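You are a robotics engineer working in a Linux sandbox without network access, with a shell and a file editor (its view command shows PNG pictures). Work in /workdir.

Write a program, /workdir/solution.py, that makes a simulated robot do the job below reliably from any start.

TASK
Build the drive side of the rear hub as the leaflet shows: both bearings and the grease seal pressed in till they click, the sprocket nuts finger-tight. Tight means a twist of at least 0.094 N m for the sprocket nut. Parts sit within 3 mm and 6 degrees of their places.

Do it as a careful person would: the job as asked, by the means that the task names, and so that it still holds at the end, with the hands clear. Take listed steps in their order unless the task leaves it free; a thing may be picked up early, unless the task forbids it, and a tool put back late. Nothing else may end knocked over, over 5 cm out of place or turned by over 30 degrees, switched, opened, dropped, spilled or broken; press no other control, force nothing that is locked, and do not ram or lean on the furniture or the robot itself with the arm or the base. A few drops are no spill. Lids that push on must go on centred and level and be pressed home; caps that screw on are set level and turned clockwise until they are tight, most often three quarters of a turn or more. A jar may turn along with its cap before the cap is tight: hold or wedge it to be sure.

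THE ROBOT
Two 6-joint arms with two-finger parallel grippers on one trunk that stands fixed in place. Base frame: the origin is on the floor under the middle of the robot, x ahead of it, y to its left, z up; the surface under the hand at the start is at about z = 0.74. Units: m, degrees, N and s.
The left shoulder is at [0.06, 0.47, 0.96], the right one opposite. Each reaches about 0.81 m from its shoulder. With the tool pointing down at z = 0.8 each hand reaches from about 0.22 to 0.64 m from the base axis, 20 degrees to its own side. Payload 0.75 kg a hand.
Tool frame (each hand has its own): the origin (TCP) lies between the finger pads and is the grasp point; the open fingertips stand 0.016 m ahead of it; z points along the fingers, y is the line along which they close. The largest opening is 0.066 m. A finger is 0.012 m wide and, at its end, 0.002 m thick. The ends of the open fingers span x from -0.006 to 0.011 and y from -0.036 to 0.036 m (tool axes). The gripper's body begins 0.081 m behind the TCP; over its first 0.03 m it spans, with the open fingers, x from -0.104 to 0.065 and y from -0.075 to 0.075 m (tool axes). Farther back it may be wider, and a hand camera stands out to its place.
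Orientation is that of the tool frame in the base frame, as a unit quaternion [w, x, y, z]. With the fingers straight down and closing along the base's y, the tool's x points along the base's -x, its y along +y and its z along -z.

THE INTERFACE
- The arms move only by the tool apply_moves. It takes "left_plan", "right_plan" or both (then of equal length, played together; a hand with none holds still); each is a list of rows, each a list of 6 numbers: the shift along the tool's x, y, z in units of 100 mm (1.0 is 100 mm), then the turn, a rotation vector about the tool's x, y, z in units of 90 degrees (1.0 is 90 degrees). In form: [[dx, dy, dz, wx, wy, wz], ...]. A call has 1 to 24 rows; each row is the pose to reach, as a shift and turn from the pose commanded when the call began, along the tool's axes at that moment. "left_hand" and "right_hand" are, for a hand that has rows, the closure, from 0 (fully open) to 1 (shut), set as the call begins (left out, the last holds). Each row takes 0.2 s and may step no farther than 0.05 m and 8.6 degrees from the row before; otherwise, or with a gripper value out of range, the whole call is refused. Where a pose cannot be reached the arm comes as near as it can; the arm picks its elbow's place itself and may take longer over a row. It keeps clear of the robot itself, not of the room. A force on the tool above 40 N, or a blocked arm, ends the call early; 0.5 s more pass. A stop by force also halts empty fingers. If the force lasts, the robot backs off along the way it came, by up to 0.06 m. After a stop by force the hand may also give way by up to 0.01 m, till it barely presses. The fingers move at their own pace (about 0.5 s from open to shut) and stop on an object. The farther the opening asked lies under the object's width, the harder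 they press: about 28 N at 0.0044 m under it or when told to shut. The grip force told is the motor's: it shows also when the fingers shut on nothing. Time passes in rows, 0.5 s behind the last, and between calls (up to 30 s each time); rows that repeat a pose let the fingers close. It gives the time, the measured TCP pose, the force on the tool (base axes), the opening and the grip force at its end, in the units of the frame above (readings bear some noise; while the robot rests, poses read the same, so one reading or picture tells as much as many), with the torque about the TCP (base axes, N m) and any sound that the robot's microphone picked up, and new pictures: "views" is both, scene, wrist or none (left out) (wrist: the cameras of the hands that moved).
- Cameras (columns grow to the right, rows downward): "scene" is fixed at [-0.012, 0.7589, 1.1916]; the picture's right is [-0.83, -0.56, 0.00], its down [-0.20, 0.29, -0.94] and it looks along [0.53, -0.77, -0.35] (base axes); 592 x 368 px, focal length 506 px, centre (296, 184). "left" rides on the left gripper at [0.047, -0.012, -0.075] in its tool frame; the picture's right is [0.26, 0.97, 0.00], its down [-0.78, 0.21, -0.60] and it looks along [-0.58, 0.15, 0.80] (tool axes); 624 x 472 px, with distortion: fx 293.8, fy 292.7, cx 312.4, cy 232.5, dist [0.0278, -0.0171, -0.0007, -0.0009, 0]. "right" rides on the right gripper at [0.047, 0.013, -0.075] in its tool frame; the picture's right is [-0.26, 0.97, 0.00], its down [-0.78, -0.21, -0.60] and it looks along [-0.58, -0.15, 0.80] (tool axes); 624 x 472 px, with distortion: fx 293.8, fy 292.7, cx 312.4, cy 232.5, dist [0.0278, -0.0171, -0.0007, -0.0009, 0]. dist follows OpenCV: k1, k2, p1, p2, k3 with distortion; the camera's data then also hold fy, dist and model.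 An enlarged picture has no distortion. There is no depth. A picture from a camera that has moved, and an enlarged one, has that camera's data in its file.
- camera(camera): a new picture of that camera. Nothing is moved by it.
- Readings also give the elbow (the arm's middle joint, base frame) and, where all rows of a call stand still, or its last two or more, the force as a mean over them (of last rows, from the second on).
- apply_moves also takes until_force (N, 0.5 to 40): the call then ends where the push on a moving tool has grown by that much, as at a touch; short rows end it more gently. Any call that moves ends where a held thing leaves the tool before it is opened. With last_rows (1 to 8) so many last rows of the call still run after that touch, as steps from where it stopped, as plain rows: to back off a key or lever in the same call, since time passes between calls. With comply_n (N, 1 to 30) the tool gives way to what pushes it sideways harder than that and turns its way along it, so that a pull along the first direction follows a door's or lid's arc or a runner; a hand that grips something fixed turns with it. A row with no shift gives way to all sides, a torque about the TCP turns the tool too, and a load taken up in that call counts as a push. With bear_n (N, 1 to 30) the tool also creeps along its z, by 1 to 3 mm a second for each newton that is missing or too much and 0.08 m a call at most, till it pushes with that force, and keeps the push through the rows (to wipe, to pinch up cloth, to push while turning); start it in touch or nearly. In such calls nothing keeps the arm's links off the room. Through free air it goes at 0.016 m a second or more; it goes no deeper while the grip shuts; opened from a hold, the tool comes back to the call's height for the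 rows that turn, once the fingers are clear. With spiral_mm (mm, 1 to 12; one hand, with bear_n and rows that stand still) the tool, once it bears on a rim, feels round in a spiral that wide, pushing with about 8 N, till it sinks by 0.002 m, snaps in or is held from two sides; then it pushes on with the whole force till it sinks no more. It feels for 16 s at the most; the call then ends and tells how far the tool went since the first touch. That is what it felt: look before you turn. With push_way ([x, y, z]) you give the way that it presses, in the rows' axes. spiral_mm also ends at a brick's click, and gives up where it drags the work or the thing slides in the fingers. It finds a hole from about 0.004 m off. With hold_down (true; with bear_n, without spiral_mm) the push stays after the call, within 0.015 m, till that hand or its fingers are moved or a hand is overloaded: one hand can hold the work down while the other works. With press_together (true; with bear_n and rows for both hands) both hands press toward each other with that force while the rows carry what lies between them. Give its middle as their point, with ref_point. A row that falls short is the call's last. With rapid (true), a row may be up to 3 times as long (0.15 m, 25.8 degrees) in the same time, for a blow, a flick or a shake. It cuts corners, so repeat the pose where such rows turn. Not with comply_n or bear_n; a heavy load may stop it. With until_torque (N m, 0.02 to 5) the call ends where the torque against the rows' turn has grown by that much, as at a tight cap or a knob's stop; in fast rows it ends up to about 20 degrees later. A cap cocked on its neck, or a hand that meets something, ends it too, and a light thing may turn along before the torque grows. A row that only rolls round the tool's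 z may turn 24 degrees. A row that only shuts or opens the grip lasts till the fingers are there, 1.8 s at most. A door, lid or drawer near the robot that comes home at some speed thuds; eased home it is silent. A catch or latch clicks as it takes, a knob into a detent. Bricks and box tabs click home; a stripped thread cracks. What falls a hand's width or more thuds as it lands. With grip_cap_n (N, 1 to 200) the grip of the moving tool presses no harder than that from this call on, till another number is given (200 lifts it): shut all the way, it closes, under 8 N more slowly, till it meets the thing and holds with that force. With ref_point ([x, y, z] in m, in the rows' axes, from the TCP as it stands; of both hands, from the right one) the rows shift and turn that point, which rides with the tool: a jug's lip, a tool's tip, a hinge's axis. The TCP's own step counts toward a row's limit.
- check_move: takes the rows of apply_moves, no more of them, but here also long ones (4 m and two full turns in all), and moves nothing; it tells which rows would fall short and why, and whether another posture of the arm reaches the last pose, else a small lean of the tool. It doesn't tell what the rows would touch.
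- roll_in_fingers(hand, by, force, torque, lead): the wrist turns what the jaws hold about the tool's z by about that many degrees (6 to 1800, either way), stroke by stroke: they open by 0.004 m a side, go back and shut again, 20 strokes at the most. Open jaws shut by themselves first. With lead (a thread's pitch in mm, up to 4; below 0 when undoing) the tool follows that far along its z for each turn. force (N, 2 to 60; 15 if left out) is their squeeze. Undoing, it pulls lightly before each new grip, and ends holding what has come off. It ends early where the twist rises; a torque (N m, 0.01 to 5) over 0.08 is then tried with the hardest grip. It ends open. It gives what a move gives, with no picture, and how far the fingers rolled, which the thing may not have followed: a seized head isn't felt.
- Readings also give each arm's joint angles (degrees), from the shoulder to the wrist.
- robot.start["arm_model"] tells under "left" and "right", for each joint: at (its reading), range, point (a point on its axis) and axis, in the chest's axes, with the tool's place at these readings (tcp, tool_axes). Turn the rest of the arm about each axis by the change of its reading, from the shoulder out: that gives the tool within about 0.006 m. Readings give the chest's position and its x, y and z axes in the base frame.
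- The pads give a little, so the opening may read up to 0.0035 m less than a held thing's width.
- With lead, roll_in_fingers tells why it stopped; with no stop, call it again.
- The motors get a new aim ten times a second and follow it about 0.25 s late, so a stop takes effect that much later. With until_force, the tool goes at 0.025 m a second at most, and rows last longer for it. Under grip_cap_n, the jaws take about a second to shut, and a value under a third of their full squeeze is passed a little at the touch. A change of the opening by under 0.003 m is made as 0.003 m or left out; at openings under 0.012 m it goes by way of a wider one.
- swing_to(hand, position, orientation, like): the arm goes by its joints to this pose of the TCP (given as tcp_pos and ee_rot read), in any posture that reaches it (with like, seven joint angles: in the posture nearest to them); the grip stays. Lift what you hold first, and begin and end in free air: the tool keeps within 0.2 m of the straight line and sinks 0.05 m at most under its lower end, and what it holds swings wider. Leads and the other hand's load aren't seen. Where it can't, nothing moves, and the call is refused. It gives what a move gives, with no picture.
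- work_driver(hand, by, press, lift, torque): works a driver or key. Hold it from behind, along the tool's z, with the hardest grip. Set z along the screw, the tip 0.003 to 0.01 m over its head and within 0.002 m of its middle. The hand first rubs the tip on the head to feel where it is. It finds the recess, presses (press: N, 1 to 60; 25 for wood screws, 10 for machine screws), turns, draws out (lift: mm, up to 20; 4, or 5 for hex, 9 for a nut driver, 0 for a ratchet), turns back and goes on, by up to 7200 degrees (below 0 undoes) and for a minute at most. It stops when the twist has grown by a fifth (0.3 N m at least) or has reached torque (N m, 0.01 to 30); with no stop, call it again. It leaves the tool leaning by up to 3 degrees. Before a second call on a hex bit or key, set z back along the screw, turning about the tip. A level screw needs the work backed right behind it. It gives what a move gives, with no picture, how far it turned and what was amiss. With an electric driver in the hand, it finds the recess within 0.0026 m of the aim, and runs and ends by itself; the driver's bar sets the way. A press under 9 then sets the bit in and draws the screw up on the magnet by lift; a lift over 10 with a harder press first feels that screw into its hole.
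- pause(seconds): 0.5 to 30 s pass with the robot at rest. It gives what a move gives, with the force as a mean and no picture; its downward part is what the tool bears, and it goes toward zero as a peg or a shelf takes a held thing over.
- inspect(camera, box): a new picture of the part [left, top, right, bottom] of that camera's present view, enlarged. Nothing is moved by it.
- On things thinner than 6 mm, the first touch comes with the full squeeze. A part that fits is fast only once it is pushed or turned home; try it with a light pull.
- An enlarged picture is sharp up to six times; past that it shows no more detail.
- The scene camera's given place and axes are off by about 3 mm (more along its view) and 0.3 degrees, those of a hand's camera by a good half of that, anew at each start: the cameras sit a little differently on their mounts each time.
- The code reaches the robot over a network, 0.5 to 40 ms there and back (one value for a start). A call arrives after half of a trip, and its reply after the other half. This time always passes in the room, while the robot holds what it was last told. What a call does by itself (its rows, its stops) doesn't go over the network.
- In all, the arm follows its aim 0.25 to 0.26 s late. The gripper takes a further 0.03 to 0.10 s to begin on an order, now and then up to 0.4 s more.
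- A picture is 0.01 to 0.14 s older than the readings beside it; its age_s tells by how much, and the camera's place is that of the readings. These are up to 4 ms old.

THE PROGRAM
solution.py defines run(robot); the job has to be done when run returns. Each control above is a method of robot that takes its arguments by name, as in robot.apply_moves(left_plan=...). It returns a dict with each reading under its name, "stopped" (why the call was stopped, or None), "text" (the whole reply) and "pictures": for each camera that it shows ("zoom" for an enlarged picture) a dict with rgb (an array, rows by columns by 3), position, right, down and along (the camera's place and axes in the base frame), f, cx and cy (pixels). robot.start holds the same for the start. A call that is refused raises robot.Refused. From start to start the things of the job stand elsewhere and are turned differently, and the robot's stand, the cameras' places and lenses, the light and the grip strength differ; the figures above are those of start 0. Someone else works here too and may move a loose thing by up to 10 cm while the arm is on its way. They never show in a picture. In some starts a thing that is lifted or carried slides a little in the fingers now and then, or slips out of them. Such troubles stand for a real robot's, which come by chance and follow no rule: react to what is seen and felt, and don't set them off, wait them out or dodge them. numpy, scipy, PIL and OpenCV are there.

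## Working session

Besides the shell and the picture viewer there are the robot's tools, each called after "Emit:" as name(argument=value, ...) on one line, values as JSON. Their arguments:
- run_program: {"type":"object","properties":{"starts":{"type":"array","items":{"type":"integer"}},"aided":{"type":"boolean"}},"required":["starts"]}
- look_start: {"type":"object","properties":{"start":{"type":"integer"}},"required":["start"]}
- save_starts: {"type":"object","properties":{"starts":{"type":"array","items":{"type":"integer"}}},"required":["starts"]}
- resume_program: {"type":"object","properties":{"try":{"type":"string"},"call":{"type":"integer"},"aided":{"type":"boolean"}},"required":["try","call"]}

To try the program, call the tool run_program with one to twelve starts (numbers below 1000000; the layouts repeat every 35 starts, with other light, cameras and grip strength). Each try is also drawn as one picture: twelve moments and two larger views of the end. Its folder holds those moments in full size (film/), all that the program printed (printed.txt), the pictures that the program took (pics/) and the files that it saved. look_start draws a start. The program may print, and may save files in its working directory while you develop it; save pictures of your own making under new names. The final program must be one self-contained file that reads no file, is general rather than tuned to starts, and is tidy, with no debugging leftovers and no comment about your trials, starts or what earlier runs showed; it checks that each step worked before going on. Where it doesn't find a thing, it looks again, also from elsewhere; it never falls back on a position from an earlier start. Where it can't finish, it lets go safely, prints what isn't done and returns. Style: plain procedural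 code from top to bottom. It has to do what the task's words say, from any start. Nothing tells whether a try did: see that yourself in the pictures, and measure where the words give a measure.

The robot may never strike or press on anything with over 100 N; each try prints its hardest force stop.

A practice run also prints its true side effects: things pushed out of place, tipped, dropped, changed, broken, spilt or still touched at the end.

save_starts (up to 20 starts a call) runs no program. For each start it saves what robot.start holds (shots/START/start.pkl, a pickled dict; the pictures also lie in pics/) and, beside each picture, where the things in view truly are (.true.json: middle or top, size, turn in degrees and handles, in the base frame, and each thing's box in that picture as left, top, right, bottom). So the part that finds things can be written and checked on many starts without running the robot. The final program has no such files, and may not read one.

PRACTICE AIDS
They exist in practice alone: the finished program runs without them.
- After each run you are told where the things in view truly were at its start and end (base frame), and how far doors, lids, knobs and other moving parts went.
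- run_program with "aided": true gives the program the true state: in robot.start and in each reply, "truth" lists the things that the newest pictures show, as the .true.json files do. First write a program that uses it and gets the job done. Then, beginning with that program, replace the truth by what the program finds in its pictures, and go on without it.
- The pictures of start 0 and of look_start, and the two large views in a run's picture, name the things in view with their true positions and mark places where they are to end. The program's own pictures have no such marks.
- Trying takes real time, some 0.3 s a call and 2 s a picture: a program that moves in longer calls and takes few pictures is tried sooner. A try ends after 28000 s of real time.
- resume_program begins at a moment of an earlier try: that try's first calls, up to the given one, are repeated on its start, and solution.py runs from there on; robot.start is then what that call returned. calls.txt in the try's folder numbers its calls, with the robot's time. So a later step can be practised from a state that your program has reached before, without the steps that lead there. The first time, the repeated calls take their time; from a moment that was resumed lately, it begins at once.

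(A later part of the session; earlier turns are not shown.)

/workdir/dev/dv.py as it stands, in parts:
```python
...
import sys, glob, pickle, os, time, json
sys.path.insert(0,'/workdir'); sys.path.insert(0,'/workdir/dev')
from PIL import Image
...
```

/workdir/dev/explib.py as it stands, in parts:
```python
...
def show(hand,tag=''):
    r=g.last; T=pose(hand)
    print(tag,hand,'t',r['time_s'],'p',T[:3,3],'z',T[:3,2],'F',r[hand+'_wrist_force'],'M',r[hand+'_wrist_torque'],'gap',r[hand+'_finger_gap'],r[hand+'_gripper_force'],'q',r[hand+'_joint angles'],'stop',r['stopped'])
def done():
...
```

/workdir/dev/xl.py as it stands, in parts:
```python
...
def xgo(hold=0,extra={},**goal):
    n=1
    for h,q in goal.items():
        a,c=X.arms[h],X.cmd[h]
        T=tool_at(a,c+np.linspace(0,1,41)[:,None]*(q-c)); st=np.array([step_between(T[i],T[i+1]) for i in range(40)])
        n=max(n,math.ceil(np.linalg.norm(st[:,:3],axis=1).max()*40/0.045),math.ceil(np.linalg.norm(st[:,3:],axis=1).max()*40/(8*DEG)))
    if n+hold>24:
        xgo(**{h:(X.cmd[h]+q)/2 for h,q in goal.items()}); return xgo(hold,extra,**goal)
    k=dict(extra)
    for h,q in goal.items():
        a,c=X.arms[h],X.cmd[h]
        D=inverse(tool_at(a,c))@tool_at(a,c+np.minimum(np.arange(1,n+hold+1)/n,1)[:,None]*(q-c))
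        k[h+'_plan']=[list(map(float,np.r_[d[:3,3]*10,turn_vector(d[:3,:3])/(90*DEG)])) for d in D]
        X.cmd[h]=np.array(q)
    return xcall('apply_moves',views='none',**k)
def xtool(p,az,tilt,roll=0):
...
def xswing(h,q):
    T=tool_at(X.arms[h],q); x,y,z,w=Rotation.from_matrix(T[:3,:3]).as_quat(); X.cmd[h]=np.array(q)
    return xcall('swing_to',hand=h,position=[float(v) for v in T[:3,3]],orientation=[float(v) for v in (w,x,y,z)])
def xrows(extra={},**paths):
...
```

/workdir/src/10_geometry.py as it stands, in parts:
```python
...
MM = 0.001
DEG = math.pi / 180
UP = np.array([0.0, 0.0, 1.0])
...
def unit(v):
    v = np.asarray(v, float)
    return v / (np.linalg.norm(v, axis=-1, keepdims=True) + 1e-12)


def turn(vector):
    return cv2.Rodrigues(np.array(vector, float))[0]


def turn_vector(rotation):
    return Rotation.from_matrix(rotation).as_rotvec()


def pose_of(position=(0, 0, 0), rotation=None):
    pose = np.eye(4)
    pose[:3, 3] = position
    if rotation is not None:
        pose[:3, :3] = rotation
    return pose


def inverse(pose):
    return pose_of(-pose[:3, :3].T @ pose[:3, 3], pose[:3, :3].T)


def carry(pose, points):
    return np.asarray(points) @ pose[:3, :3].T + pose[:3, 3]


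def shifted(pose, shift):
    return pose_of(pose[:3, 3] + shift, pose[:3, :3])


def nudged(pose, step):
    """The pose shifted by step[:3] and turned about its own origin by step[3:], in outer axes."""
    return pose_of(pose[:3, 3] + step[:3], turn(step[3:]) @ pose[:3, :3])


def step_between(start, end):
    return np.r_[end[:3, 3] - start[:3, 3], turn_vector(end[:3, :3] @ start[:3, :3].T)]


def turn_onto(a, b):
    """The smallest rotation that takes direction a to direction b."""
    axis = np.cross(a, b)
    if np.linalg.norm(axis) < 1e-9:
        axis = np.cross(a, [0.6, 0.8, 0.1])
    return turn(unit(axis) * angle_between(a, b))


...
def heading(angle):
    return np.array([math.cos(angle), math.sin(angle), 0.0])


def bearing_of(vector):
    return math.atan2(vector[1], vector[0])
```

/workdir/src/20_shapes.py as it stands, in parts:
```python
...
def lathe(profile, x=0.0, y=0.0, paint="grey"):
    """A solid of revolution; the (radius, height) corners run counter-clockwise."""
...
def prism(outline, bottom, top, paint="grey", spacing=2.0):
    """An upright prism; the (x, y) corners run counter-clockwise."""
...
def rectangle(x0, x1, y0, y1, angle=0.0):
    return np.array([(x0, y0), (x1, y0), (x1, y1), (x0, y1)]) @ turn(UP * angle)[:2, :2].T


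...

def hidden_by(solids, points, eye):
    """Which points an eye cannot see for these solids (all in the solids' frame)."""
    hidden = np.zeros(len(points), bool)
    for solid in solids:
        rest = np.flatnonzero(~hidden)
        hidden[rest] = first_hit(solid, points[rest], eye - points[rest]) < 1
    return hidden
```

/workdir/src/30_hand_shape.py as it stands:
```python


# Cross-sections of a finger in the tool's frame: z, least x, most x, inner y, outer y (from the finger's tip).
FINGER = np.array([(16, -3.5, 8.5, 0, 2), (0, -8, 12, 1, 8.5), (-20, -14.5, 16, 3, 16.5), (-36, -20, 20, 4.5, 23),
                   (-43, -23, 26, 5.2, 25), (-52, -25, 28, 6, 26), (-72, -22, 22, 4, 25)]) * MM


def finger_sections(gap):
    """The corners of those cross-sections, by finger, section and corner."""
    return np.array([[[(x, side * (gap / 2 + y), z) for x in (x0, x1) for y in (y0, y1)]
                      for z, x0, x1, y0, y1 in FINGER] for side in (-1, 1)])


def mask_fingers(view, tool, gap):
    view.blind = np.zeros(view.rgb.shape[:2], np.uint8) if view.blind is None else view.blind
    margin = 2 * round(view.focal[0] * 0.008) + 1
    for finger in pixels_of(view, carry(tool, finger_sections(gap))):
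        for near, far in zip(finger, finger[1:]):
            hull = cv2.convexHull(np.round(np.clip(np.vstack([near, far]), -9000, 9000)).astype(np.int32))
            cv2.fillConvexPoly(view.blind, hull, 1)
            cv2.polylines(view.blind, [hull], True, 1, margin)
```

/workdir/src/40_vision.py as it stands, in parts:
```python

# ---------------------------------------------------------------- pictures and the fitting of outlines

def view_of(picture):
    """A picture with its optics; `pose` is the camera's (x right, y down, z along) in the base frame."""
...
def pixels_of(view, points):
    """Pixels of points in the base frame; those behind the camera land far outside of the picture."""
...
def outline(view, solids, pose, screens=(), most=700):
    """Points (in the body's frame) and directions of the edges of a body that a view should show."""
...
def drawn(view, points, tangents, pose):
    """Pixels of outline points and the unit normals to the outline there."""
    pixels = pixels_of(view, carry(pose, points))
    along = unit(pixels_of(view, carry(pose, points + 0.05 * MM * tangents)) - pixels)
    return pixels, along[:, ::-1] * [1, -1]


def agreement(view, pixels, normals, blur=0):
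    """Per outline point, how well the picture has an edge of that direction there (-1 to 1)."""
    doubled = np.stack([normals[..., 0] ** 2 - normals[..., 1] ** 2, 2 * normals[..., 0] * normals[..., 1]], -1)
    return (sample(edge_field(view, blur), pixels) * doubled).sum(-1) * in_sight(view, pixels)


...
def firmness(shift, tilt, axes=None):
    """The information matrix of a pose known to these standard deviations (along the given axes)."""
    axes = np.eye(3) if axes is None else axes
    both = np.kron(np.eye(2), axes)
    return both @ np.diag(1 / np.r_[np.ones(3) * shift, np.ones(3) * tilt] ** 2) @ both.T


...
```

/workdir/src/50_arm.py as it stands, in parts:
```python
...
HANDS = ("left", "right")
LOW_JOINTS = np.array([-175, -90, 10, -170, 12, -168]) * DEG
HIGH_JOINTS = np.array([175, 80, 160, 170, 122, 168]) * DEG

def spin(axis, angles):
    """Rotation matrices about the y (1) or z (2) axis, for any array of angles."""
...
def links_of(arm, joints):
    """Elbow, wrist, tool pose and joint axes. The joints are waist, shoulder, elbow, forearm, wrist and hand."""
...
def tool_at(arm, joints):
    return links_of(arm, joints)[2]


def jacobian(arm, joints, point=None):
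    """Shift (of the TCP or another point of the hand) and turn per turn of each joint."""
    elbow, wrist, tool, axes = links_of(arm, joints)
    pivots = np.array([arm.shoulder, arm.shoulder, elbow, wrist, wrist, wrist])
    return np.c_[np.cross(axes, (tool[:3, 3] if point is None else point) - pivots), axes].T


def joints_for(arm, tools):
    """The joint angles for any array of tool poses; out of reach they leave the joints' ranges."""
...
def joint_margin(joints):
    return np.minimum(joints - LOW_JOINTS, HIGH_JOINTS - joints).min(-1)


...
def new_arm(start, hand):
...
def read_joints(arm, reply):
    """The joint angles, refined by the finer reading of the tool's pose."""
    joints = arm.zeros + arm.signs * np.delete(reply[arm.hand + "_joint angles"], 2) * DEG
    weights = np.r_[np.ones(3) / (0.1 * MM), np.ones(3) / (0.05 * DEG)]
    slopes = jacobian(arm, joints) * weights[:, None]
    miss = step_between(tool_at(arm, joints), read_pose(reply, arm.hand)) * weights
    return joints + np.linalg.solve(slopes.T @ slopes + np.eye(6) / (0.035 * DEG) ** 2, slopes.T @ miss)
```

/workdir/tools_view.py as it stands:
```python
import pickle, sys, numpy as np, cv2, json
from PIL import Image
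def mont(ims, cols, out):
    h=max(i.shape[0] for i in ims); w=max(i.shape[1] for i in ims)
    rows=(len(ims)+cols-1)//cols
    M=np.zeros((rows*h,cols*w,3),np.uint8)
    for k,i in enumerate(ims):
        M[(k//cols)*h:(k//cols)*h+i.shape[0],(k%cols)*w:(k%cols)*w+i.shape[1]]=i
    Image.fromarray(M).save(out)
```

```bash
cd /workdir; python3 - <<'EOF'
s=open('src/20_shapes.py').read()
s=s.replace('''def hidden_by(''','''def polygon_distance(solid, flat):
    """Signed distance of plane points to a solid's section."""
    a, side = solid.corners, solid.ahead - solid.corners
    dx, dy = flat[:, :1] - a[:, 0], flat[:, 1:] - a[:, 1]
    along = np.clip((dx * side[:, 0] + dy * side[:, 1]) / ((side ** 2).sum(1) + 1e-18), 0, 1)
    squares = (dx - along * side[:, 0]) ** 2 + (dy - along * side[:, 1]) ** 2
    crossings = ((dy >= 0) != (dy >= side[:, 1])) & ((dx * side[:, 1] - dy * side[:, 0]) * side[:, 1] < 0)
    skin = (a[:, 0] + solid.ahead[:, 0] > 0) | (not solid.round)
    return np.sqrt(squares[:, skin].min(1)) * (1 - 2 * (crossings.sum(1) % 2))


def distance_to(solid, points):
    if solid.round:
        return polygon_distance(solid, np.c_[np.hypot(*(points - solid.centre).T[:2]), points[:, 2]])
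    aside = polygon_distance(solid, points[:, :2])
    above = np.maximum(solid.bottom - points[:, 2], points[:, 2] - solid.top)
    return np.hypot(np.maximum(aside, 0), np.maximum(above, 0)) + np.minimum(np.maximum(aside, above), 0)


def clearance(clouds, radii, bodies, enough):
    """For each cloud of balls its least distance to the bodies (solids and a pose each), up to `enough`."""
    count, size = clouds.shape[:2]
    least = np.full(count, enough)
    points, radii = clouds.reshape(-1, 3), np.tile(radii, count)
    order = np.argsort(points[:, 2] - radii)
    points, radii, owners = points[order], radii[order], order // size
    feet, reach = points[:, 2] - radii, radii + enough
    for solids, pose in bodies:
        for solid in solids:
            hull = carry(pose, solid.points)
            low, high = hull.min(0), hull.max(0)
            near = np.arange(np.searchsorted(feet, high[2] + enough))
            for axis in (1, 0):
                near = near[np.abs(points[near, axis] - (low + high)[axis] / 2) < (high - low)[axis] / 2 + reach[near]]
            if len(near):
                np.minimum.at(least, owners[near], distance_to(solid, carry(inverse(pose), points[near])) - radii[near])
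    return least


def hidden_by(''')
open('src/20_shapes.py','w').write(s)
EOF
cat >> src/30_hand_shape.py <<'EOF'


def hand_balls():
    """Balls (x, y, z, radius) that fill one finger, measured from its tip's inner face, and the hand's body."""
    finger = []
    for z in np.array([16, 13.5, 11, 8, 4, 0, -5, -10, -16, -22, -29, -36, -43, -52, -62, -72]) * MM:
        x0, x1, y0, y1 = (np.interp(-z, -FINGER[:, 0], column) for column in FINGER.T[1:])
        finger += [(x, y, z, max(0.0, -0.04 * z)) for x in np.linspace(x0, x1, 5) for y in (y0, y1)]
    body = [(x, y, z, 13) for x in (-16, 16) for y in np.linspace(-67, 67, 9) for z in (-86, -102)]
    body += [(56, y, -85, 18) for y in (-13, 0, 13)]
    body += [(x, y, z, 14) for x, z in ((-58, -118), (-75, -113), (-92, -108), (-102, -121)) for y in (-14, 0, 14)]
    body += [(0, 0, z, 45) for z in (-135, -170, -205)]
    return np.array(finger), np.array(body) * MM


FINGER_BALLS, BODY_BALLS = hand_balls()


def hand_cloud(gap):
    return np.vstack([FINGER_BALLS + [0, gap / 2, 0, 0], (FINGER_BALLS + [0, gap / 2, 0, 0]) * [1, -1, 1, 1],
                      BODY_BALLS])
EOF
python3 - <<'EOF'
s=open('/workdir/src/50_arm.py').read()
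s=s.replace("LOW_JOINTS = np.array([-175, -90, 10, -170, 12, -168]) * DEG\nHIGH_JOINTS = np.array([175, 80, 160, 170, 122, 168]) * DEG",
"LOW_JOINTS = np.array([-120, -60, 12, -165, 14, -166]) * DEG\nHIGH_JOINTS = np.array([120, 78, 150, 165, 121, 166]) * DEG")
open('/workdir/src/50_arm.py','w').write(s)
EOF
cat > src/60_motion.py <<'EOF'


# ---------------------------------------------------------------- moving a soft arm

WIDEST = 66 * MM
STIFFNESS = np.array([0.75, 4.6, 3.96, 0.18, 0.65, 0.18]) / DEG
cell = SimpleNamespace()


def command(name, **arguments):
    reply = getattr(cell.robot, name)(**arguments)
    take_readings(reply)
    return reply


def take_readings(reply):
    for arm in cell.arms:
        arm.joints = read_joints(arm, reply)
        arm.gap = reply[arm.hand + "_finger_gap"]
        arm.wrench = np.r_[reply[arm.hand + "_wrist_force"], reply[arm.hand + "_wrist_torque"]]


def tool_of(arm, joints=None):
    """Where the tool truly is at these readings of the joints."""
    return tool_at(arm, (arm.joints if joints is None else joints) + arm.offsets)


def readings_for(arm, tools):
    return joints_for(arm, tools) - arm.offsets


def dead_band(arm, joints):
    """Middle and half width of the band in which each joint rests off its aim, from its sag and its friction."""
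    elbow, wrist, tool, _ = links_of(arm, joints)
    load = -0.9 * sum(jacobian(arm, joints, point)[2] * (np.arange(6) < count) for point, count in (
        ((arm.shoulder + elbow) / 2, 2), ((elbow + wrist) / 2, 3), (wrist + 0.08 * tool[:3, 2], 6)))
    middle = np.array([0, 1.55, 0.9, 9.8, 1.3, 0]) * load * DEG
    if arm.held:
        middle -= KINDS[arm.held.kind].mass * 9.81 * jacobian(arm, joints, (tool @ arm.grasp)[:3, 3])[2] / STIFFNESS
    return middle + arm.bias, np.array([0.16, 0.2 + 0.75 * abs(load[1]), 0.36, 0.17, 0.19, 0.15]) * DEG


def spaced(arm, corners, pace):
    """Joint angles along a path, about `pace` apart at the tool; the first corner is left out."""
    path = []
    for start, end in zip(corners, corners[1:]):
        tools = tool_at(arm, start + np.linspace(0, 1, 9)[:, None] * (end - start))
        steps = np.array([step_between(a, b) for a, b in zip(tools, tools[1:])]) * 8
        count = math.ceil(max(np.linalg.norm(steps[:, :3], axis=1).max() / pace, 1e-3,
                              np.linalg.norm(steps[:, 3:], axis=1).max() / (7.8 * DEG)))
        path += [start + (end - start) * (k + 1) / count for k in range(count)]
    return path


def play(arm, aims, **options):
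    """Send joint aims as rows. The rows are rounded as the robot rounds them, which keeps its aim known."""
    aims = spaced(arm, [joints_for(arm, arm.aim)] + list(aims), 46 * MM)
    for part in np.array_split(aims, math.ceil(len(aims) / 24)):
        rows = []
        for step in inverse(arm.aim) @ tool_at(arm, part):
            twist = np.round(turn_vector(step[:3, :3]) / (90 * DEG), 3)
            rotation = turn(twist * 90 * DEG)
            shift = np.round((step[:3, 3] + arm.lengths[2] * (rotation[:, 2] - step[:3, 2])) * 10, 3)
            rows.append(shift.tolist() + twist.tolist())
        reply = command("apply_moves", views="none", **{arm.hand + "_plan": rows}, **options)
        arm.aim = arm.aim @ pose_of(shift / 10, rotation)
        arm.heard += reply["text"].lower().count("click")
        if reply["stopped"]:
            arm.bias, arm.astray = np.zeros(6), True
            arm.aim = tool_at(arm, arm.joints - dead_band(arm, arm.joints)[0])
            return False
    return True


def follow(arm, path, free=True, **options):
    """Take the joints along a path of readings, leading each through its dead band; in free air, learn the bands."""
    aims, previous = [], arm.joints
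    lead = joints_for(arm, arm.aim) - arm.joints + dead_band(arm, arm.joints)[0]
    for joints in path:
        middle, half = dead_band(arm, joints)
        way = (joints - previous) / (0.03 * DEG)
        lead = lead + np.minimum(np.abs(way), 1) * (np.sign(way) * half - lead)
        aims.append(joints - middle + lead)
        before, previous = previous, joints
    start = arm.joints
    done = play(arm, aims, **options)
    if done and free:
        middle, half = dead_band(arm, arm.joints)
        lag = arm.joints - joints_for(arm, arm.aim) - middle
        slid = (np.abs(way) > 1) & ((arm.joints - (start if len(path) == 1 else before)) * np.sign(way) > 0.05 * DEG)
        arm.bias = arm.bias + lag - np.where(slid, -np.sign(way) * half, np.clip(lag, -half, half))
    return done


def correction(arm, goal, point):
    """The miss of a point of the tool from its goal, and joint steps that mend it with little use of the elbow."""
    tool = tool_of(arm)
    miss = np.r_[carry(goal, point) - carry(tool, point), turn_vector(goal[:3, :3] @ tool[:3, :3].T)]
    weights = np.r_[np.ones(3) / (0.2 * MM), np.ones(3) / (0.4 * DEG)]
    slopes = jacobian(arm, arm.joints + arm.offsets, carry(tool, point)) * weights[:, None]
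    damping = np.diag(1 / (np.array([2, 2, 0.6, 2, 2, 1]) * DEG) ** 2)
    return miss, np.linalg.solve(slopes.T @ slopes + damping, slopes.T @ (miss * weights))


def settle(arm, goal, point=(0, 0, 0.012), aside=0.5 * MM, along=1.0 * MM, tries=7):
    """Close in on a pose until a point of the tool is within `aside` across and `along` in height."""
    for attempt in range(tries + 1):
        miss, step = correction(arm, goal, point)
        if np.hypot(*miss[:2]) < aside and abs(miss[2]) < along and np.linalg.norm(miss[3:]) < 1.2 * DEG:
            return True
        if attempt == tries or not follow(arm, [np.clip(arm.joints + step, LOW_JOINTS - 4 * DEG, HIGH_JOINTS + 3 * DEG)]):
            return False


def within_reach(arm, tool):
    """Joint readings for a pose, drawn in toward the shoulder if the arm is too short."""
    reach = tool[:3, 3] - arm.lengths[2] * tool[:3, 2] - arm.shoulder
    upper, lower = arm.lengths[:2]
    longest = upper ** 2 + lower ** 2 + 2 * upper * lower * math.cos(LOW_JOINTS[2] + arm.offsets[2])
    excess = max(0.0, math.hypot(*reach[:2]) - math.sqrt(longest - reach[2] ** 2))
    return np.clip(readings_for(arm, shifted(tool, -excess * heading(bearing_of(reach)))), LOW_JOINTS, HIGH_JOINTS)


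def slide(arm, goal, pace=20 * MM, free=True, **options):
    """Move the tool in a straight line."""
    start = tool_of(arm)
    step = step_between(start, goal)
    count = math.ceil(max(np.linalg.norm(step[:3]) / pace, np.linalg.norm(step[3:]) / (7 * DEG), 1e-3))
    path = [within_reach(arm, nudged(start, step * (k + 1) / count)) for k in range(count)]
    return follow(arm, path, free, **options)


def grip(arm, gap, force=200):
    options = {arm.hand + "_plan": [[0] * 6], arm.hand + "_hand": float(np.clip(1 - gap / WIDEST, 0, 1))}
    command("apply_moves", views="none", grip_cap_n=force, **options)


def room_for(tools, balls, bodies, enough=12 * MM):
    """The clearance of balls that ride on the tool, for an array of tool poses."""
    clouds = balls[:, :3] @ np.swapaxes(tools[:, :3, :3], 1, 2) + tools[:, None, :3, 3]
    table = (clouds[..., 2] - balls[:, 3]).min(1) - table_height()
    return np.minimum(table, clearance(clouds, balls[:, 3], bodies, enough))


def moving_balls(arm):
    balls = hand_cloud(arm.gap)
    if arm.held:
        points = carry(arm.grasp, KINDS[arm.held.kind].skin)
        balls = np.vstack([balls, np.c_[points, np.zeros(len(points))]])
    return balls


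def raised(arm, joints, balls, level):
    tool = tool_of(arm, joints)
    rise = level - (carry(tool, balls[:, :3])[:, 2] - balls[:, 3]).min()
    return within_reach(arm, shifted(tool, UP * rise)) if rise > 0 else joints


def travel(arm, goal, **options):
    """Take the arm to these joint readings over everything in between."""
    for other in cell.arms:
        if other is not arm and not other.parked:
            park(other)
    arm.parked = False
    balls, bodies = moving_balls(arm), obstacles(arm.held)
    needed = min(20 * MM, room_for(tool_of(arm, np.array([arm.joints, goal])), balls, bodies, 20 * MM).min()) - 1 * MM
    straight = [arm.joints] + spaced(arm, [arm.joints, goal], 40 * MM)
    for level in table_height() + np.array([0, 50, 80, 120, 150, 180, 210, 240]) * MM:
        corners = [arm.joints] + [raised(arm, joints, balls, level) for joints in straight] + [goal]
        corners = [joints for k, joints in enumerate(corners) if k == 0 or np.any(joints != corners[k - 1])]
        tools = tool_of(arm, np.array(spaced(arm, corners, 15 * MM) + [goal]))
        away = np.minimum(*(np.linalg.norm(tools[:, :3, 3] - tool_of(arm, end)[:3, 3], axis=1)
                            for end in (arm.joints, goal)))
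        if np.all(room_for(tools, balls, bodies, 20 * MM) > np.minimum(needed + 0.2 * away, 19 * MM)):
            break
    arm.bias = arm.bias * (arm.astray or np.abs(goal - arm.joints).max() < 20 * DEG)
    return follow(arm, spaced(arm, corners, 42 * MM) + [goal], **options)


def park(arm):
    """Fold the arm away on its own side; a swing there also makes its aim known again."""
    inward = -np.sign(arm.shoulder[1])
    joints = np.array([8 * inward, -8, 95, 0, 85, 0]) * DEG
    joints[5] = np.clip(arm.joints[5], -150 * DEG, 150 * DEG)
    arm.parked = True
    others = [other for other in cell.arms if other is not arm and not other.parked]
    for other in others:
        other.parked = True
    travel(arm, joints)
    for other in others:
        other.parked = False
    arm.parked = True
    if arm.astray:
        tool = tool_at(arm, joints)
        position, (x, y, z, w) = np.round(tool[:3, 3], 3), np.round(Rotation.from_matrix(tool[:3, :3]).as_quat(), 3)
        command("swing_to", hand=arm.hand, position=position.tolist(), orientation=[float(v) for v in (w, x, y, z)])
        arm.aim = pose_of(position, Rotation.from_quat([x, y, z, w]).as_matrix())
        arm.bias, arm.astray = np.zeros(6), False
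EOF
```

```text
(no output)
```

```bash
cd /workdir; python3 - <<'EOF'
s=open('src/60_motion.py').read()
s=s.replace('''    for other in cell.arms:
        if other is not arm and not other.parked:
            park(other)
    arm.parked = False
    balls, bodies''','''    arm.parked = False
    balls, bodies''')
a=s.index("    inward = -np.sign"); b=s.index("    if arm.astray:\n        tool = tool_at")
s=s[:a]+'''    joints = np.array([-8 * np.sign(arm.shoulder[1]), -8, 95, 0, 85, np.clip(arm.joints[5] / DEG, -150, 150)]) * DEG
    travel(arm, joints)
    arm.parked = True
'''+s[b:]
s+='''

def take_turn(arm):
    for other in cell.arms:
        if other is not arm and not other.parked:
            park(other)
'''
open('src/60_motion.py','w').write(s)
EOF
cat > src/45_parts.py <<'EOF'


# ---------------------------------------------------------------- the hub, its tray and the parts

HUB = [lathe([(0, 60), (6, 60), (6, 126.5), (4.5, 128.6), (0, 128.6)]),
       lathe([(10.3, 19.6), (75, 19.6), (75, 22.6), (62.5, 22.6), (62.5, 53.5), (75, 53.5), (75, 56.5), (64.7, 56.5),
              (64.7, 83.5), (60, 83.5), (59, 82.5), (59, 61.5), (28.9, 61.5), (28.9, 80), (23, 80), (23, 85), (22.2, 85.9),
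              (19.3, 85.9), (18.6, 85), (18.6, 74.5), (10.3, 74.5)]),
       prism(rectangle(-95, 95, -85, 85), 0, 10.5, spacing=4.1)]
HUB += [prism(rectangle(28, 60, -3, 3, (45 + 90 * k) * DEG), 61.5, 80.2, spacing=2.3) for k in range(4)]
TRAY = [prism(rectangle(-190, 115, -380, 400), -9, 0, spacing=10)]
KINDS = {}


def table_height():
    return cell.hub[2, 3] - 9 * MM


def obstacles(*ignored):
    return [(HUB + TRAY, cell.hub)] + [(KINDS[thing.kind].solids, thing.pose) for thing in cell.things
                                       if not any(thing is other for other in ignored)]
EOF
cat > src/70_looking.py <<'EOF'


# ---------------------------------------------------------------- looking, and learning the arms' errors from the hub

def look(arm, centre=None, radius=0.0):
    """A picture from the hand's camera, enlarged on a ball if one is given; its pose is corrected."""
    optics, box = arm.optics, None
    if centre is not None:
        optics.pose = tool_of(arm) @ arm.mount
        rim = pixels_of(optics, centre + radius * np.vstack([optics.pose[:3, :2].T, -optics.pose[:3, :2].T]))
        half = optics.size / 2 * np.clip((np.ptp(rim, axis=0) / optics.size).max(), 1 / 6, 1)
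        middle = np.clip((rim.min(0) + rim.max(0)) / 2, half, optics.size - half)
        box = np.r_[middle - half, middle + half]
    return enlarged(arm, box)


def enlarged(arm, box):
    if box is None or box[2] - box[0] > 0.9 * arm.optics.size[0]:
        view = view_of(cell.robot.camera(camera=arm.hand)["pictures"][arm.hand])
    else:
        view = view_of(cell.robot.inspect(camera=arm.hand, box=[round(v) for v in box])["pictures"]["zoom"])
    view.arm, view.gap, view.joints = arm, arm.gap, joints_for(arm, view.pose @ inverse(arm.told_mount))
    place_view(view)
    mask_fingers(view, view.tool, arm.gap)
    return view


def place_view(view):
    view.tool = tool_of(view.arm, view.joints)
    view.pose = view.tool @ view.arm.mount


def viewpoints(arm, target, distances, spot=-14 * DEG):
    """Joint readings that show a point in the part of the picture that the fingers leave free, the angle of
    each line of sight from the vertical, and its length."""
    azimuth, slant, roll, distance = (grid.ravel() for grid in np.meshgrid(
        np.arange(0, 360, 20) * DEG, np.arange(0, 61, 10) * DEG, np.arange(0, 360, 20) * DEG, distances))
    sight = spin(2, azimuth) @ spin(1, math.pi - slant) @ spin(2, roll)
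    cameras = np.tile(np.eye(4), (len(sight), 1, 1))
    cameras[:, :3, :3] = sight @ turn([spot, 0, 0])
    cameras[:, :3, 3] = target - sight[:, :, 2] * distance[:, None]
    tools = cameras @ inverse(arm.mount)
    joints = readings_for(arm, tools)
    good = (joint_margin(joints) > 3 * DEG) & (tools[:, 2, 2] < -0.5)
    return joints[good], slant[good], distance[good]


def first_clear(arm, joints, cost, needed):
    """The cheapest of these joint readings at which the hand is clear of everything, or None."""
    order = np.argsort(cost)
    for batch in np.array_split(order, len(order) // 40 + 1):
        if len(batch):
            clear = room_for(tool_of(arm, joints[batch]), moving_balls(arm), obstacles(arm.held), needed) >= needed
            if clear.any():
                return joints[batch[clear.argmax()]]
    return None


def sight_hub(view, found):
    """Note where a view showed the hub, and work out anew the hub's place and both arms' joint and camera errors."""
    lever = cross_matrix(found.pose[:3, 3] - view.tool[:3, 3] + view.arm.lengths[2] * view.tool[:3, 2])
    wobble = np.block([[np.eye(3) * 0.4 * MM, -lever * 0.12 * DEG], [np.zeros((3, 3)), np.eye(3) * 0.12 * DEG]])
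    firm = np.linalg.inv(np.linalg.inv(found.firm + firmness(0.1, 1.0)) * 4 + wobble @ wobble.T)
    cell.sightings.append((view.arm, view.joints, inverse(view.pose) @ found.pose, firm))
    for _ in range(3):
        spread, drift = [0.1, 0.1, 0.02, 0.01 * DEG, 0.01 * DEG, 0.2], [np.r_[0, 0, 0, -turn_vector(
            turn_onto(cell.hub[:3, 2], UP))[:2], 0]]
        for arm in cell.arms:
            spread += list(np.array([1, 1, 1, 3, 2, 4]) * DEG) + [arm.mount_doubt] * 3 + [0.2 * DEG] * 3
            drift += [arm.offsets, step_between(arm.first_mount, arm.mount)]
        normal = np.diag(1 / np.array(spread) ** 2)
        pull = -normal @ np.concatenate(drift)
        for arm, joints, seen, firm in cell.sightings:
            tool = tool_of(arm, joints)
            hub, axes, at = tool @ arm.mount @ seen, tool[:3, :3], 6 + 12 * HANDS.index(arm.hand)
            slopes = np.zeros((6, 30))
            slopes[:, :6] = -np.eye(6)
            slopes[:, at:at + 6] = jacobian(arm, joints + arm.offsets, hub[:3, 3])
            slopes[:, at + 6:at + 12] = np.block([[axes, -cross_matrix(hub[:3, 3] - (tool @ arm.mount)[:3, 3]) @ axes],
                                                  [np.zeros((3, 3)), axes]])
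            miss = step_between(cell.hub, hub)
            weight = firm / max(1.0, miss @ firm @ miss / 25) ** 0.5
            normal += slopes.T @ weight @ slopes
            pull -= slopes.T @ weight @ miss
        step = np.linalg.solve(normal, pull)
        cell.hub = nudged(cell.hub, step[:6])
        for arm, part in zip(cell.arms, step[6:].reshape(2, 12)):
            arm.offsets, arm.mount = arm.offsets + part[:6], nudged(arm.mount, part[6:])
    place_view(view)


def search_hub(view):
    """The best fit of the hub anywhere on the table in a picture."""
    best, where = -1.0, cell.hub
    steps = np.arange(-48, 49, 6) * MM
    shifts = np.stack(np.meshgrid(steps, steps, [0]), -1).reshape(-1, 3)
    for x, y in itertools.product(np.arange(0.35, 0.76, 0.1), np.arange(-0.3, 0.41, 0.1)):
        pose = pose_of((x, y, cell.hub[2, 3]))
        points, tangents = outline(view, HUB, pose, most=200)
        if len(points) > 60:
            normals = drawn(view, points, tangents, pose)[1]
            scores = agreement(view, pixels_of(view, carry(pose, points) + shifts[:, None]), normals, 2).mean(1)
            if scores.max() * min(1, len(points) / 200) > best:
                best, where = scores.max() * min(1, len(points) / 200), shifted(pose, shifts[scores.argmax()])
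    return fit([view], HUB, where, firmness(0.02, 4 * DEG), search=10, reaches=(9, 7, 5, 3, 3))


def find_hub(arm):
    """Look over the table from several places until the hub shows."""
    for x, y in ((0.5, 0.08), (0.5, -0.1), (0.5, 0.25), (0.62, 0.08), (0.4, 0.0)):
        joints, slant, _ = viewpoints(arm, np.array([x, y, table_height()]), [0.42])
        goal = first_clear(arm, joints, 4 * slant + np.abs(joints - arm.joints).max(1), 12 * MM)
        if goal is not None:
            travel(arm, goal)
            view = look(arm)
            found = search_hub(view)
            if found.share > 0.55 and found.count > 200:
                cell.hub = cell.hub if cell.sightings else pose_of(found.pose[:3, 3])
                sight_hub(view, found)
                return True
    return False


def calibrate(arm):
    """See the hub from postures that differ as much as they can."""
    top = carry(cell.hub, [0, 0, 60 * MM])
    joints, slant, distance = viewpoints(arm, top, [0.22, 0.27, 0.33, 0.4])
    scale, visited, doubt = np.array([3, 3, 1.5, 1, 1.5, 0.5]), [arm.joints], 12 * MM
    for _ in range(7):
        novelty = np.min([np.linalg.norm((joints - seen) * scale, axis=1) for seen in visited], 0)
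        effort = np.abs((joints - arm.joints) * [4, 4, 2, 1, 1, 1]).max(1)
        goal = first_clear(arm, joints, 8 * distance + 0.15 * effort - np.minimum(novelty, 2), 45 * MM)
        if goal is None:
            break
        visited.append(goal)
        travel(arm, goal)
        view = look(arm, carry(cell.hub, [0, 0, 60 * MM]), 85 * MM + doubt)
        found = fit([view], HUB, cell.hub, firmness(doubt, doubt * 5), search=view.focal[0] * doubt * 10,
                    reaches=(12, 7, 4, 3))
        if found.share > 0.5 and found.count > 150:
            sight_hub(view, found)
            doubt = max(4 * MM, 0.7 * doubt)
    return sum(seen[0] is arm for seen in cell.sightings) >= 4


def set_up(robot):
    cell.robot, cell.things, cell.sightings = robot, [], []
    cell.hub = pose_of((0.53, 0.08, 0.75))
    cell.arms = [new_arm(robot.start, hand) for hand in HANDS]
    take_readings(robot.start)
    for arm in cell.arms:
        arm.aim, arm.astray, arm.parked = tool_at(arm, arm.joints), True, False
        arm.offsets, arm.bias, arm.held, arm.heard = np.zeros(6), np.zeros(6), None, 0
        arm.optics = view_of(robot.start["pictures"][arm.hand])
        arm.mount = arm.first_mount = arm.told_mount = inverse(arm.aim) @ arm.optics.pose
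        arm.mount_doubt = 1.8 * MM
EOF
cat >> src/10_geometry.py <<'EOF'


def cross_matrix(v):
    return np.array([[0, -v[2], v[1]], [v[2], 0, -v[0]], [-v[1], v[0], 0]])
EOF
cat > dev/xl.py <<'EOF'
"""exploration helpers on top of src"""
from dv import *
import dv
def save_view(view,name,**extra):
    Image.fromarray(view.rgb).save(name+'.png')
    pickle.dump(dict(pose=view.pose,focal=view.focal,centre=view.centre,lens=view.lens,tool=view.tool,gap=view.gap,hand=view.arm.hand,joints=view.joints,hub=cell.hub,mount=view.arm.mount,told=view.arm.told_mount,**extra),open(name+'.pkl','wb'))
def report():
    print('hub',cell.hub[:3,3],turn_vector(cell.hub[:3,:3])/DEG)
    for a in cell.arms: print(a.hand,np.round(a.offsets/DEG,2),np.round(step_between(a.told_mount,a.mount)/np.r_[[MM]*3,[DEG]*3],2))
    M=np.array([step_between(cell.hub,tool_of(a,j)@a.mount@s) for a,j,s,f in cell.sightings]); print(len(M),'res',np.round(M.std(0)/np.r_[[MM]*3,[DEG]*3],2))
EOF
cat >> dev/dv.py <<'EOF'
def loadw(path,mask=True):
    d=pickle.load(open(path+'.pkl','rb')); rgb=np.array(Image.open(path+'.png').convert('RGB'))
    v=view_of(dict(rgb=rgb,right=[1,0,0],down=[0,1,0],along=[0,0,1],position=[0,0,0],f=1,cx=0,cy=0))
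    for k,x in d.items(): setattr(v,k,x)
    if mask: mask_fingers(v,v.tool,v.gap)
    return v
def truth_of(start):
    T={}
    for c in ('scene','left','right'):
        for t in json.load(open(f'/workdir/shots/{start}/pics/000_{c}.true.json'))['things']: T[(t['name'],)+tuple(t['centre'])]=t
    return list(T.values())
EOF
cat > solution.py <<'EOF'
import sys; sys.path.insert(0,'/workdir/dev')
from xl import *
def run(robot):
    t0=time.time(); set_up(robot)
    for arm in cell.arms: park(arm)
    for arm in cell.arms:
        take_turn(arm)
        print(find_hub(arm),calibrate(arm),time.time()-t0,time.process_time())
        for gap in (66,30,10):
            grip(arm,gap*MM); T=tool_of(arm)
            for side in (-1,1)[:1+(gap>20)]:
                save_view(look(arm,carry(T,[0.0025,side*arm.gap/2*(gap>20),0.005]),0.018),f'fing_{arm.hand}_{gap}_{side}')
        grip(arm,66*MM)
    report()
    n=0
    for t in robot.start['truth']:
        c=np.array(t['centre']); arm=cell.arms[int(c[1]<0)]
        if t['name']=='cush rubber' and (n:=n+1)>2: continue
    todo=sorted([(t['name'].replace(' ','_'),np.array(t['centre']),np.linalg.norm(t['size'])/2) for t in robot.start['truth']],key=lambda t:t[1][1])
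    todo+=[('driver',carry(cell.hub,[-.14,.3,.031]),0.04)]
    seen={}
    for name,c,r in todo+[('hub',carry(cell.hub,[0,0,.09]),0.075),('boss',carry(cell.hub,[0,0,.1]),0.035)]:
        seen[name]=seen.get(name,0)+1
        if seen[name]>2: continue
        arm=cell.arms[int(c[1]<0)]; take_turn(arm)
        joints,slant,dist=viewpoints(arm,c,[0.14,0.17,0.2,0.25,0.3]); prev=[]
        for k,want in enumerate((0,30,50,60,40) if r>0.05 or name=='boss' else (0,35,60)):
            eye=(tool_of(arm,joints)@arm.mount)[:,:3,3]
            cost=np.abs(slant-want*DEG)*4+dist*8+0.15*np.abs(joints-arm.joints).max(1)-sum(np.minimum(np.linalg.norm(unit(eye-c)-unit(p-c),axis=1),0.9) for p in prev)
            g=first_clear(arm,joints,cost,0.07 if name not in('hub','boss') else 0.02)
            if g is None: continue
            travel(arm,g); v=look(arm,c,r*1.05+0.004); prev.append(v.pose[:3,3]); save_view(v,f'{name}{seen[name]}_{k}',c=c)
    print(time.time()-t0)
EOF
python3 - <<'EOF'
import sys; sys.path.insert(0,'/workdir/dev')
from dv import *
# offline smoke test with a fake robot
st=pickle.load(open('/workdir/shots/0/start.pkl','rb'))
class R:
    start=st
    def apply_moves(s,**k): return st
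    def swing_to(s,**k): return st
    def camera(s,camera): return st
set_up(R()); t=time.time()
for a in cell.arms: park(a)
print(time.time()-t); t=time.time()
print(find_hub(cell.arms[1]),cell.hub[:3,3],time.time()-t)
EOF
```

```text
0.030944347381591797
True [0.5294 0.0078 0.7435] 0.3987748622894287
```

Emit:
run_program(starts=[0,5], aided=true)

```text
start 0: the program ran to its end; ended at 305 s after 174 calls; force stops 0; side effects: none; picture: runs/015_start0/film.png
truly, at the start (base frame, m): distance tube middle [0.63, 0.356, 0.772], turned -63.0 degrees; sealing ring middle [0.6, 0.3, 0.765], turned -90.0 degrees; cush rubber middle [0.46, 0.147, 0.759], turned 121.0 degrees; cush rubber middle [0.473, 0.337, 0.759], turned -98.0 degrees; cush rubber middle [0.503, 0.24, 0.759], turned 101.0 degrees; cush rubber middle [0.393, 0.245, 0.759], turned 92.0 degrees; flanged sleeve middle [0.356, 0.146, 0.756], turned -144.0 degrees; sprocket carrier middle [0.575, -0.185, 0.769], turned -90.0 degrees; axle collar middle [0.346, 0.085, 0.759], turned 138.0 degrees; rear sprocket middle [0.423, -0.27, 0.762], turned -90.0 degrees; hub bearing middle [0.643, 0.251, 0.755], turned 49.0 degrees; carrier bearing middle [0.657, -0.305, 0.753], turned -119.0 degrees; grease seal middle [0.517, -0.301, 0.753], turned 2.0 degrees; sprocket nut middle [0.404, 0.067, 0.754], turned -90.0 degrees; sprocket nut middle [0.351, -0.093, 0.754], turned -132.0 degrees; sprocket nut middle [0.561, 0.16, 0.754], turned -86.0 degrees
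truly, at the end (base frame, m): distance tube middle [0.63, 0.356, 0.772], turned -63.0 degrees; sealing ring middle [0.6, 0.3, 0.765], turned -90.0 degrees; cush rubber middle [0.46, 0.147, 0.759], turned 121.0 degrees; cush rubber middle [0.473, 0.337, 0.759], turned -98.0 degrees; cush rubber middle [0.503, 0.24, 0.759], turned 101.0 degrees; cush rubber middle [0.393, 0.245, 0.759], turned 92.0 degrees; flanged sleeve middle [0.356, 0.146, 0.756], turned -144.0 degrees; sprocket carrier middle [0.575, -0.185, 0.769], turned -90.0 degrees; axle collar middle [0.346, 0.085, 0.759], turned 138.0 degrees; rear sprocket middle [0.423, -0.27, 0.762], turned -90.0 degrees; hub bearing middle [0.643, 0.251, 0.755], turned 49.0 degrees; carrier bearing middle [0.657, -0.305, 0.753], turned -119.0 degrees; grease seal middle [0.517, -0.301, 0.753], turned 2.0 degrees; sprocket nut middle [0.404, 0.067, 0.754], turned -90.0 degrees; sprocket nut middle [0.351, -0.093, 0.754], turned -132.0 degrees; sprocket nut middle [0.561, 0.16, 0.754], turned -86.0 degrees
True True 31.560925483703613 1.716918399
True True 57.745116233825684 3.972201627
hub [ 0.5351 -0.0112  0.7484] [ 0.0005 -0.0004 -1.0527]
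left [-0.32  0.16 -0.58 -2.17 -3.03 -2.88] [ 1.12 -0.68 -0.51 -0.13 -0.1  -0.  ]
right [-0.79  0.11 -0.   -1.56  1.88  2.1 ] [ 0.97  1.95 -0.2   0.02 -0.05 -0.01]
16 res [0.5  0.41 0.59 0.13 0.18 0.16]
224.824134349823

start 5: the program ran to its end; ended at 316 s after 177 calls; force stops 0; side effects: none; picture: runs/015_start5/film.png
truly, at the start (base frame, m): distance tube middle [0.638, 0.154, 0.772], turned -176.0 degrees; sealing ring middle [0.65, 0.3, 0.765], turned -90.0 degrees; cush rubber middle [0.504, 0.162, 0.759], turned -27.0 degrees; cush rubber middle [0.47, -0.119, 0.759], turned 91.0 degrees; cush rubber middle [0.551, 0.325, 0.759], turned 139.0 degrees; cush rubber middle [0.381, 0.268, 0.756], turned -7.0 degrees; flanged sleeve middle [0.455, -0.034, 0.756], turned -157.0 degrees; sprocket carrier middle [0.644, -0.193, 0.769], turned 29.0 degrees; axle collar middle [0.379, 0.063, 0.754], turned -83.0 degrees; rear sprocket middle [0.473, -0.27, 0.762], turned -90.0 degrees; hub bearing middle [0.706, 0.27, 0.753], turned 62.0 degrees; carrier bearing middle [0.66, -0.315, 0.755], turned -90.0 degrees; grease seal middle [0.557, -0.325, 0.753], turned 154.0 degrees; sprocket nut middle [0.67, 0.131, 0.754], turned -163.0 degrees; sprocket nut middle [0.453, 0.186, 0.754], turned -25.0 degrees; sprocket nut middle [0.393, 0.133, 0.754], turned 10.0 degrees
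truly, at the end (base frame, m): distance tube middle [0.638, 0.154, 0.772], turned -176.0 degrees; sealing ring middle [0.65, 0.3, 0.765], turned -90.0 degrees; cush rubber middle [0.504, 0.162, 0.759], turned -27.0 degrees; cush rubber middle [0.47, -0.119, 0.759], turned 91.0 degrees; cush rubber middle [0.551, 0.325, 0.759], turned 139.0 degrees; cush rubber middle [0.381, 0.268, 0.756], turned -7.0 degrees; flanged sleeve middle [0.455, -0.034, 0.756], turned -157.0 degrees; sprocket carrier middle [0.644, -0.193, 0.769], turned 29.0 degrees; axle collar middle [0.379, 0.063, 0.754], turned -83.0 degrees; rear sprocket middle [0.473, -0.27, 0.762], turned -90.0 degrees; hub bearing middle [0.706, 0.27, 0.753], turned 62.0 degrees; carrier bearing middle [0.66, -0.315, 0.755], turned -90.0 degrees; grease seal middle [0.557, -0.325, 0.753], turned 154.0 degrees; sprocket nut middle [0.67, 0.131, 0.754], turned -163.0 degrees; sprocket nut middle [0.453, 0.186, 0.754], turned -25.0 degrees; sprocket nut middle [0.393, 0.133, 0.754], turned 10.0 degrees
True True 33.2234947681427 1.713761278
True True 61.37130641937256 3.996149418
hub [0.5789 0.0001 0.75  ] [0.0018 0.0015 0.0811]
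left [-0.68  0.13 -0.29  1.68  0.3   1.7 ] [ 2.    2.    2.87  0.11 -0.05 -0.02]
right [ 0.41 -0.07  0.15 -1.22  0.13  3.85] [-0.55 -0.38 -0.33 -0.1  -0.13  0.01]
16 res [0.61 0.37 0.64 0.11 0.21 0.15]
232.02158188819885
```

```bash
cd /workdir
cat > /tmp/m.py <<'EOF'
import sys; sys.path.insert(0,'/workdir/dev')
from dv import *
run,w,cols=sys.argv[1],int(sys.argv[2]),int(sys.argv[3])
fs=[f for p in sys.argv[4:] for f in sorted(glob.glob(f'/workdir/runs/{run}/{p}.png'))]
ims=[]
for f in fs:
    i=np.array(Image.open(f).convert('RGB')); i=cv2.resize((255*(i/255.)**0.8).astype(np.uint8),(w,w*i.shape[0]//i.shape[1]),interpolation=cv2.INTER_AREA)
    cv2.putText(i,os.path.basename(f)[:-4],(3,12),0,0.4,(255,255,0),1); ims.append(i)
mont(ims,cols,'/workdir/pics/m.png'); print(len(ims))
EOF
cp /tmp/m.py dev/m.py; python3 dev/m.py 015_start0 312 6 'distance*' 'hub_b*' 'carrier_b*' 'grease*' 'axle*' 'flanged*' 'sprocket_nut1*' 'sealing*' 'cush_rubber1*' 'driver*'
```

```text
30
```

View /workdir/pics/m.png

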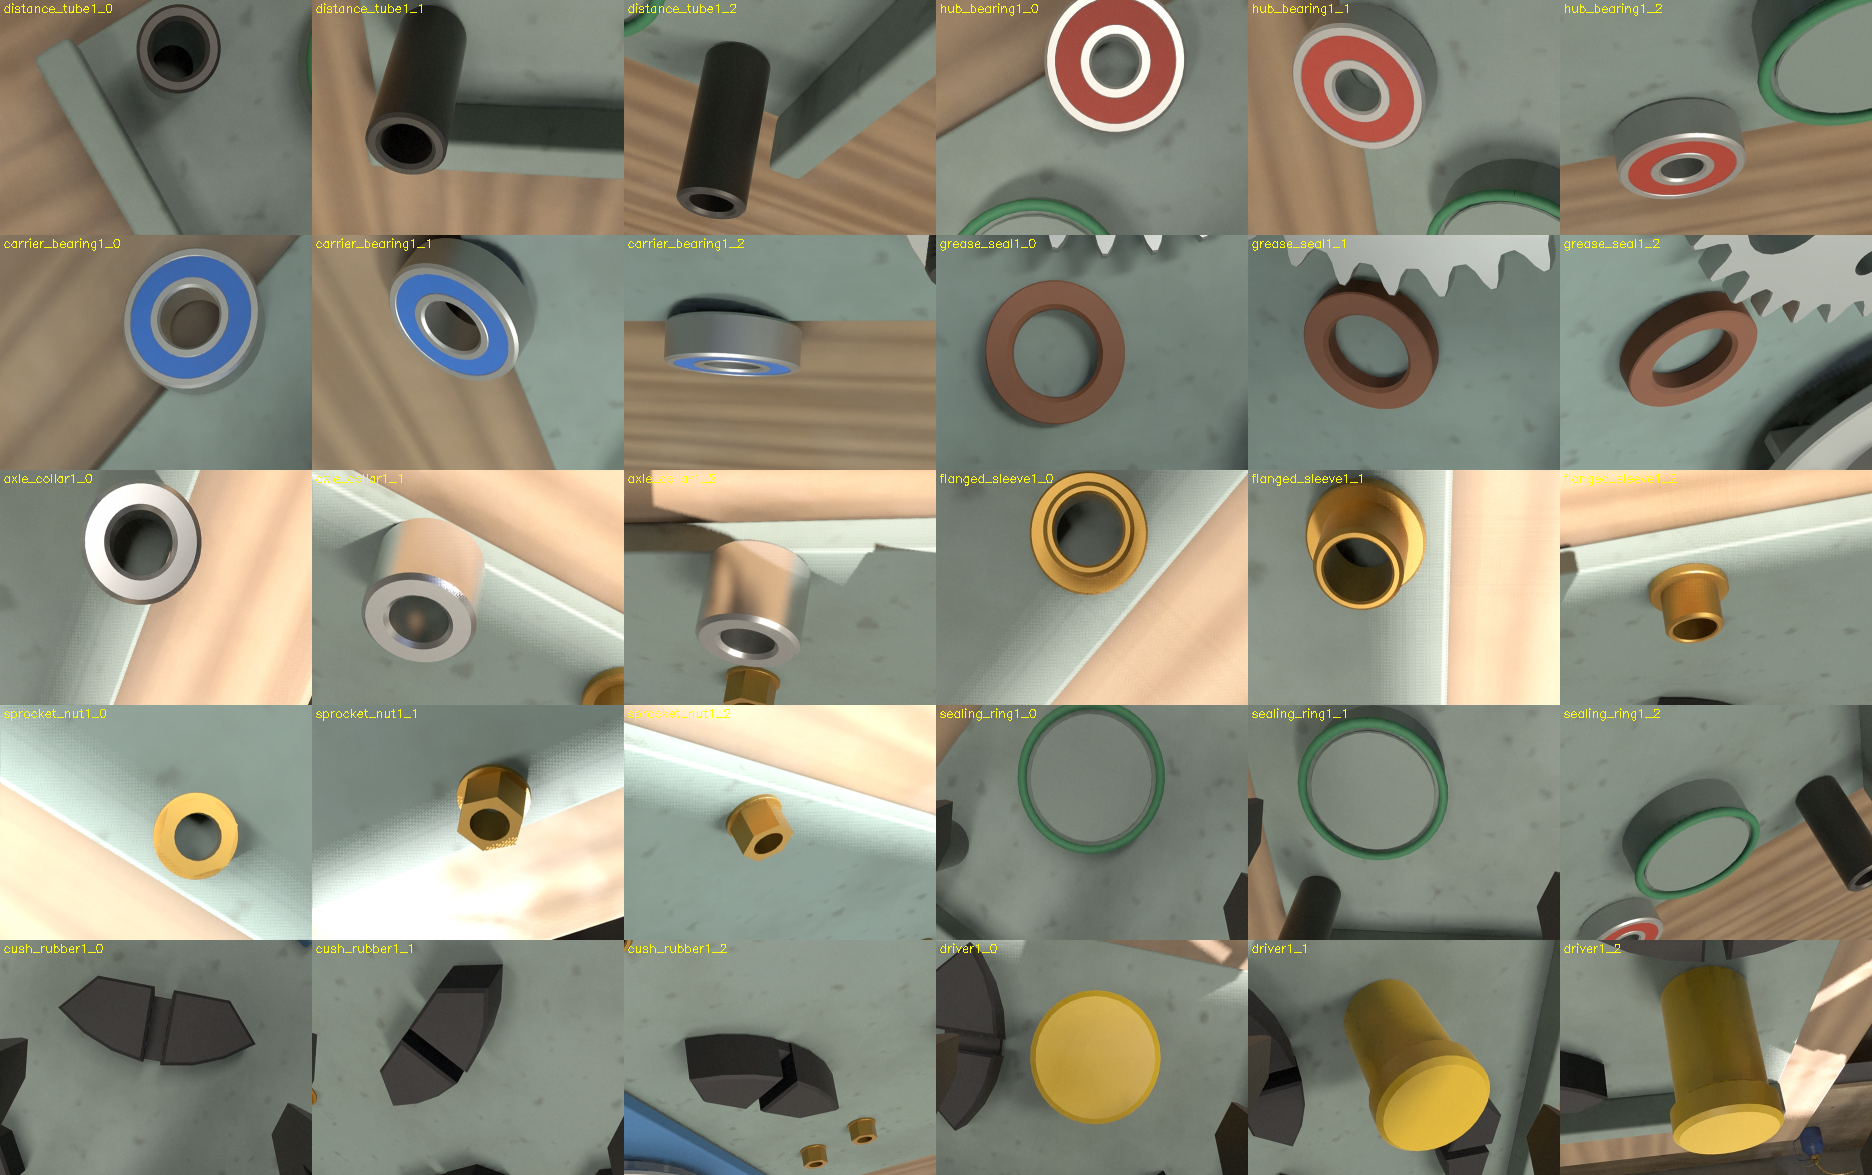

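```bash
cd /workdir; python3 dev/m.py 015_start5 468 4 'sprocket_carrier1_[0134]' 'rear_sprocket1_[013]' 'boss1_[012]' 'hub1_[01]' 'fing_left_66*' 'fing_left_30_1' 'fing_left_10*'
```

```text
16
```

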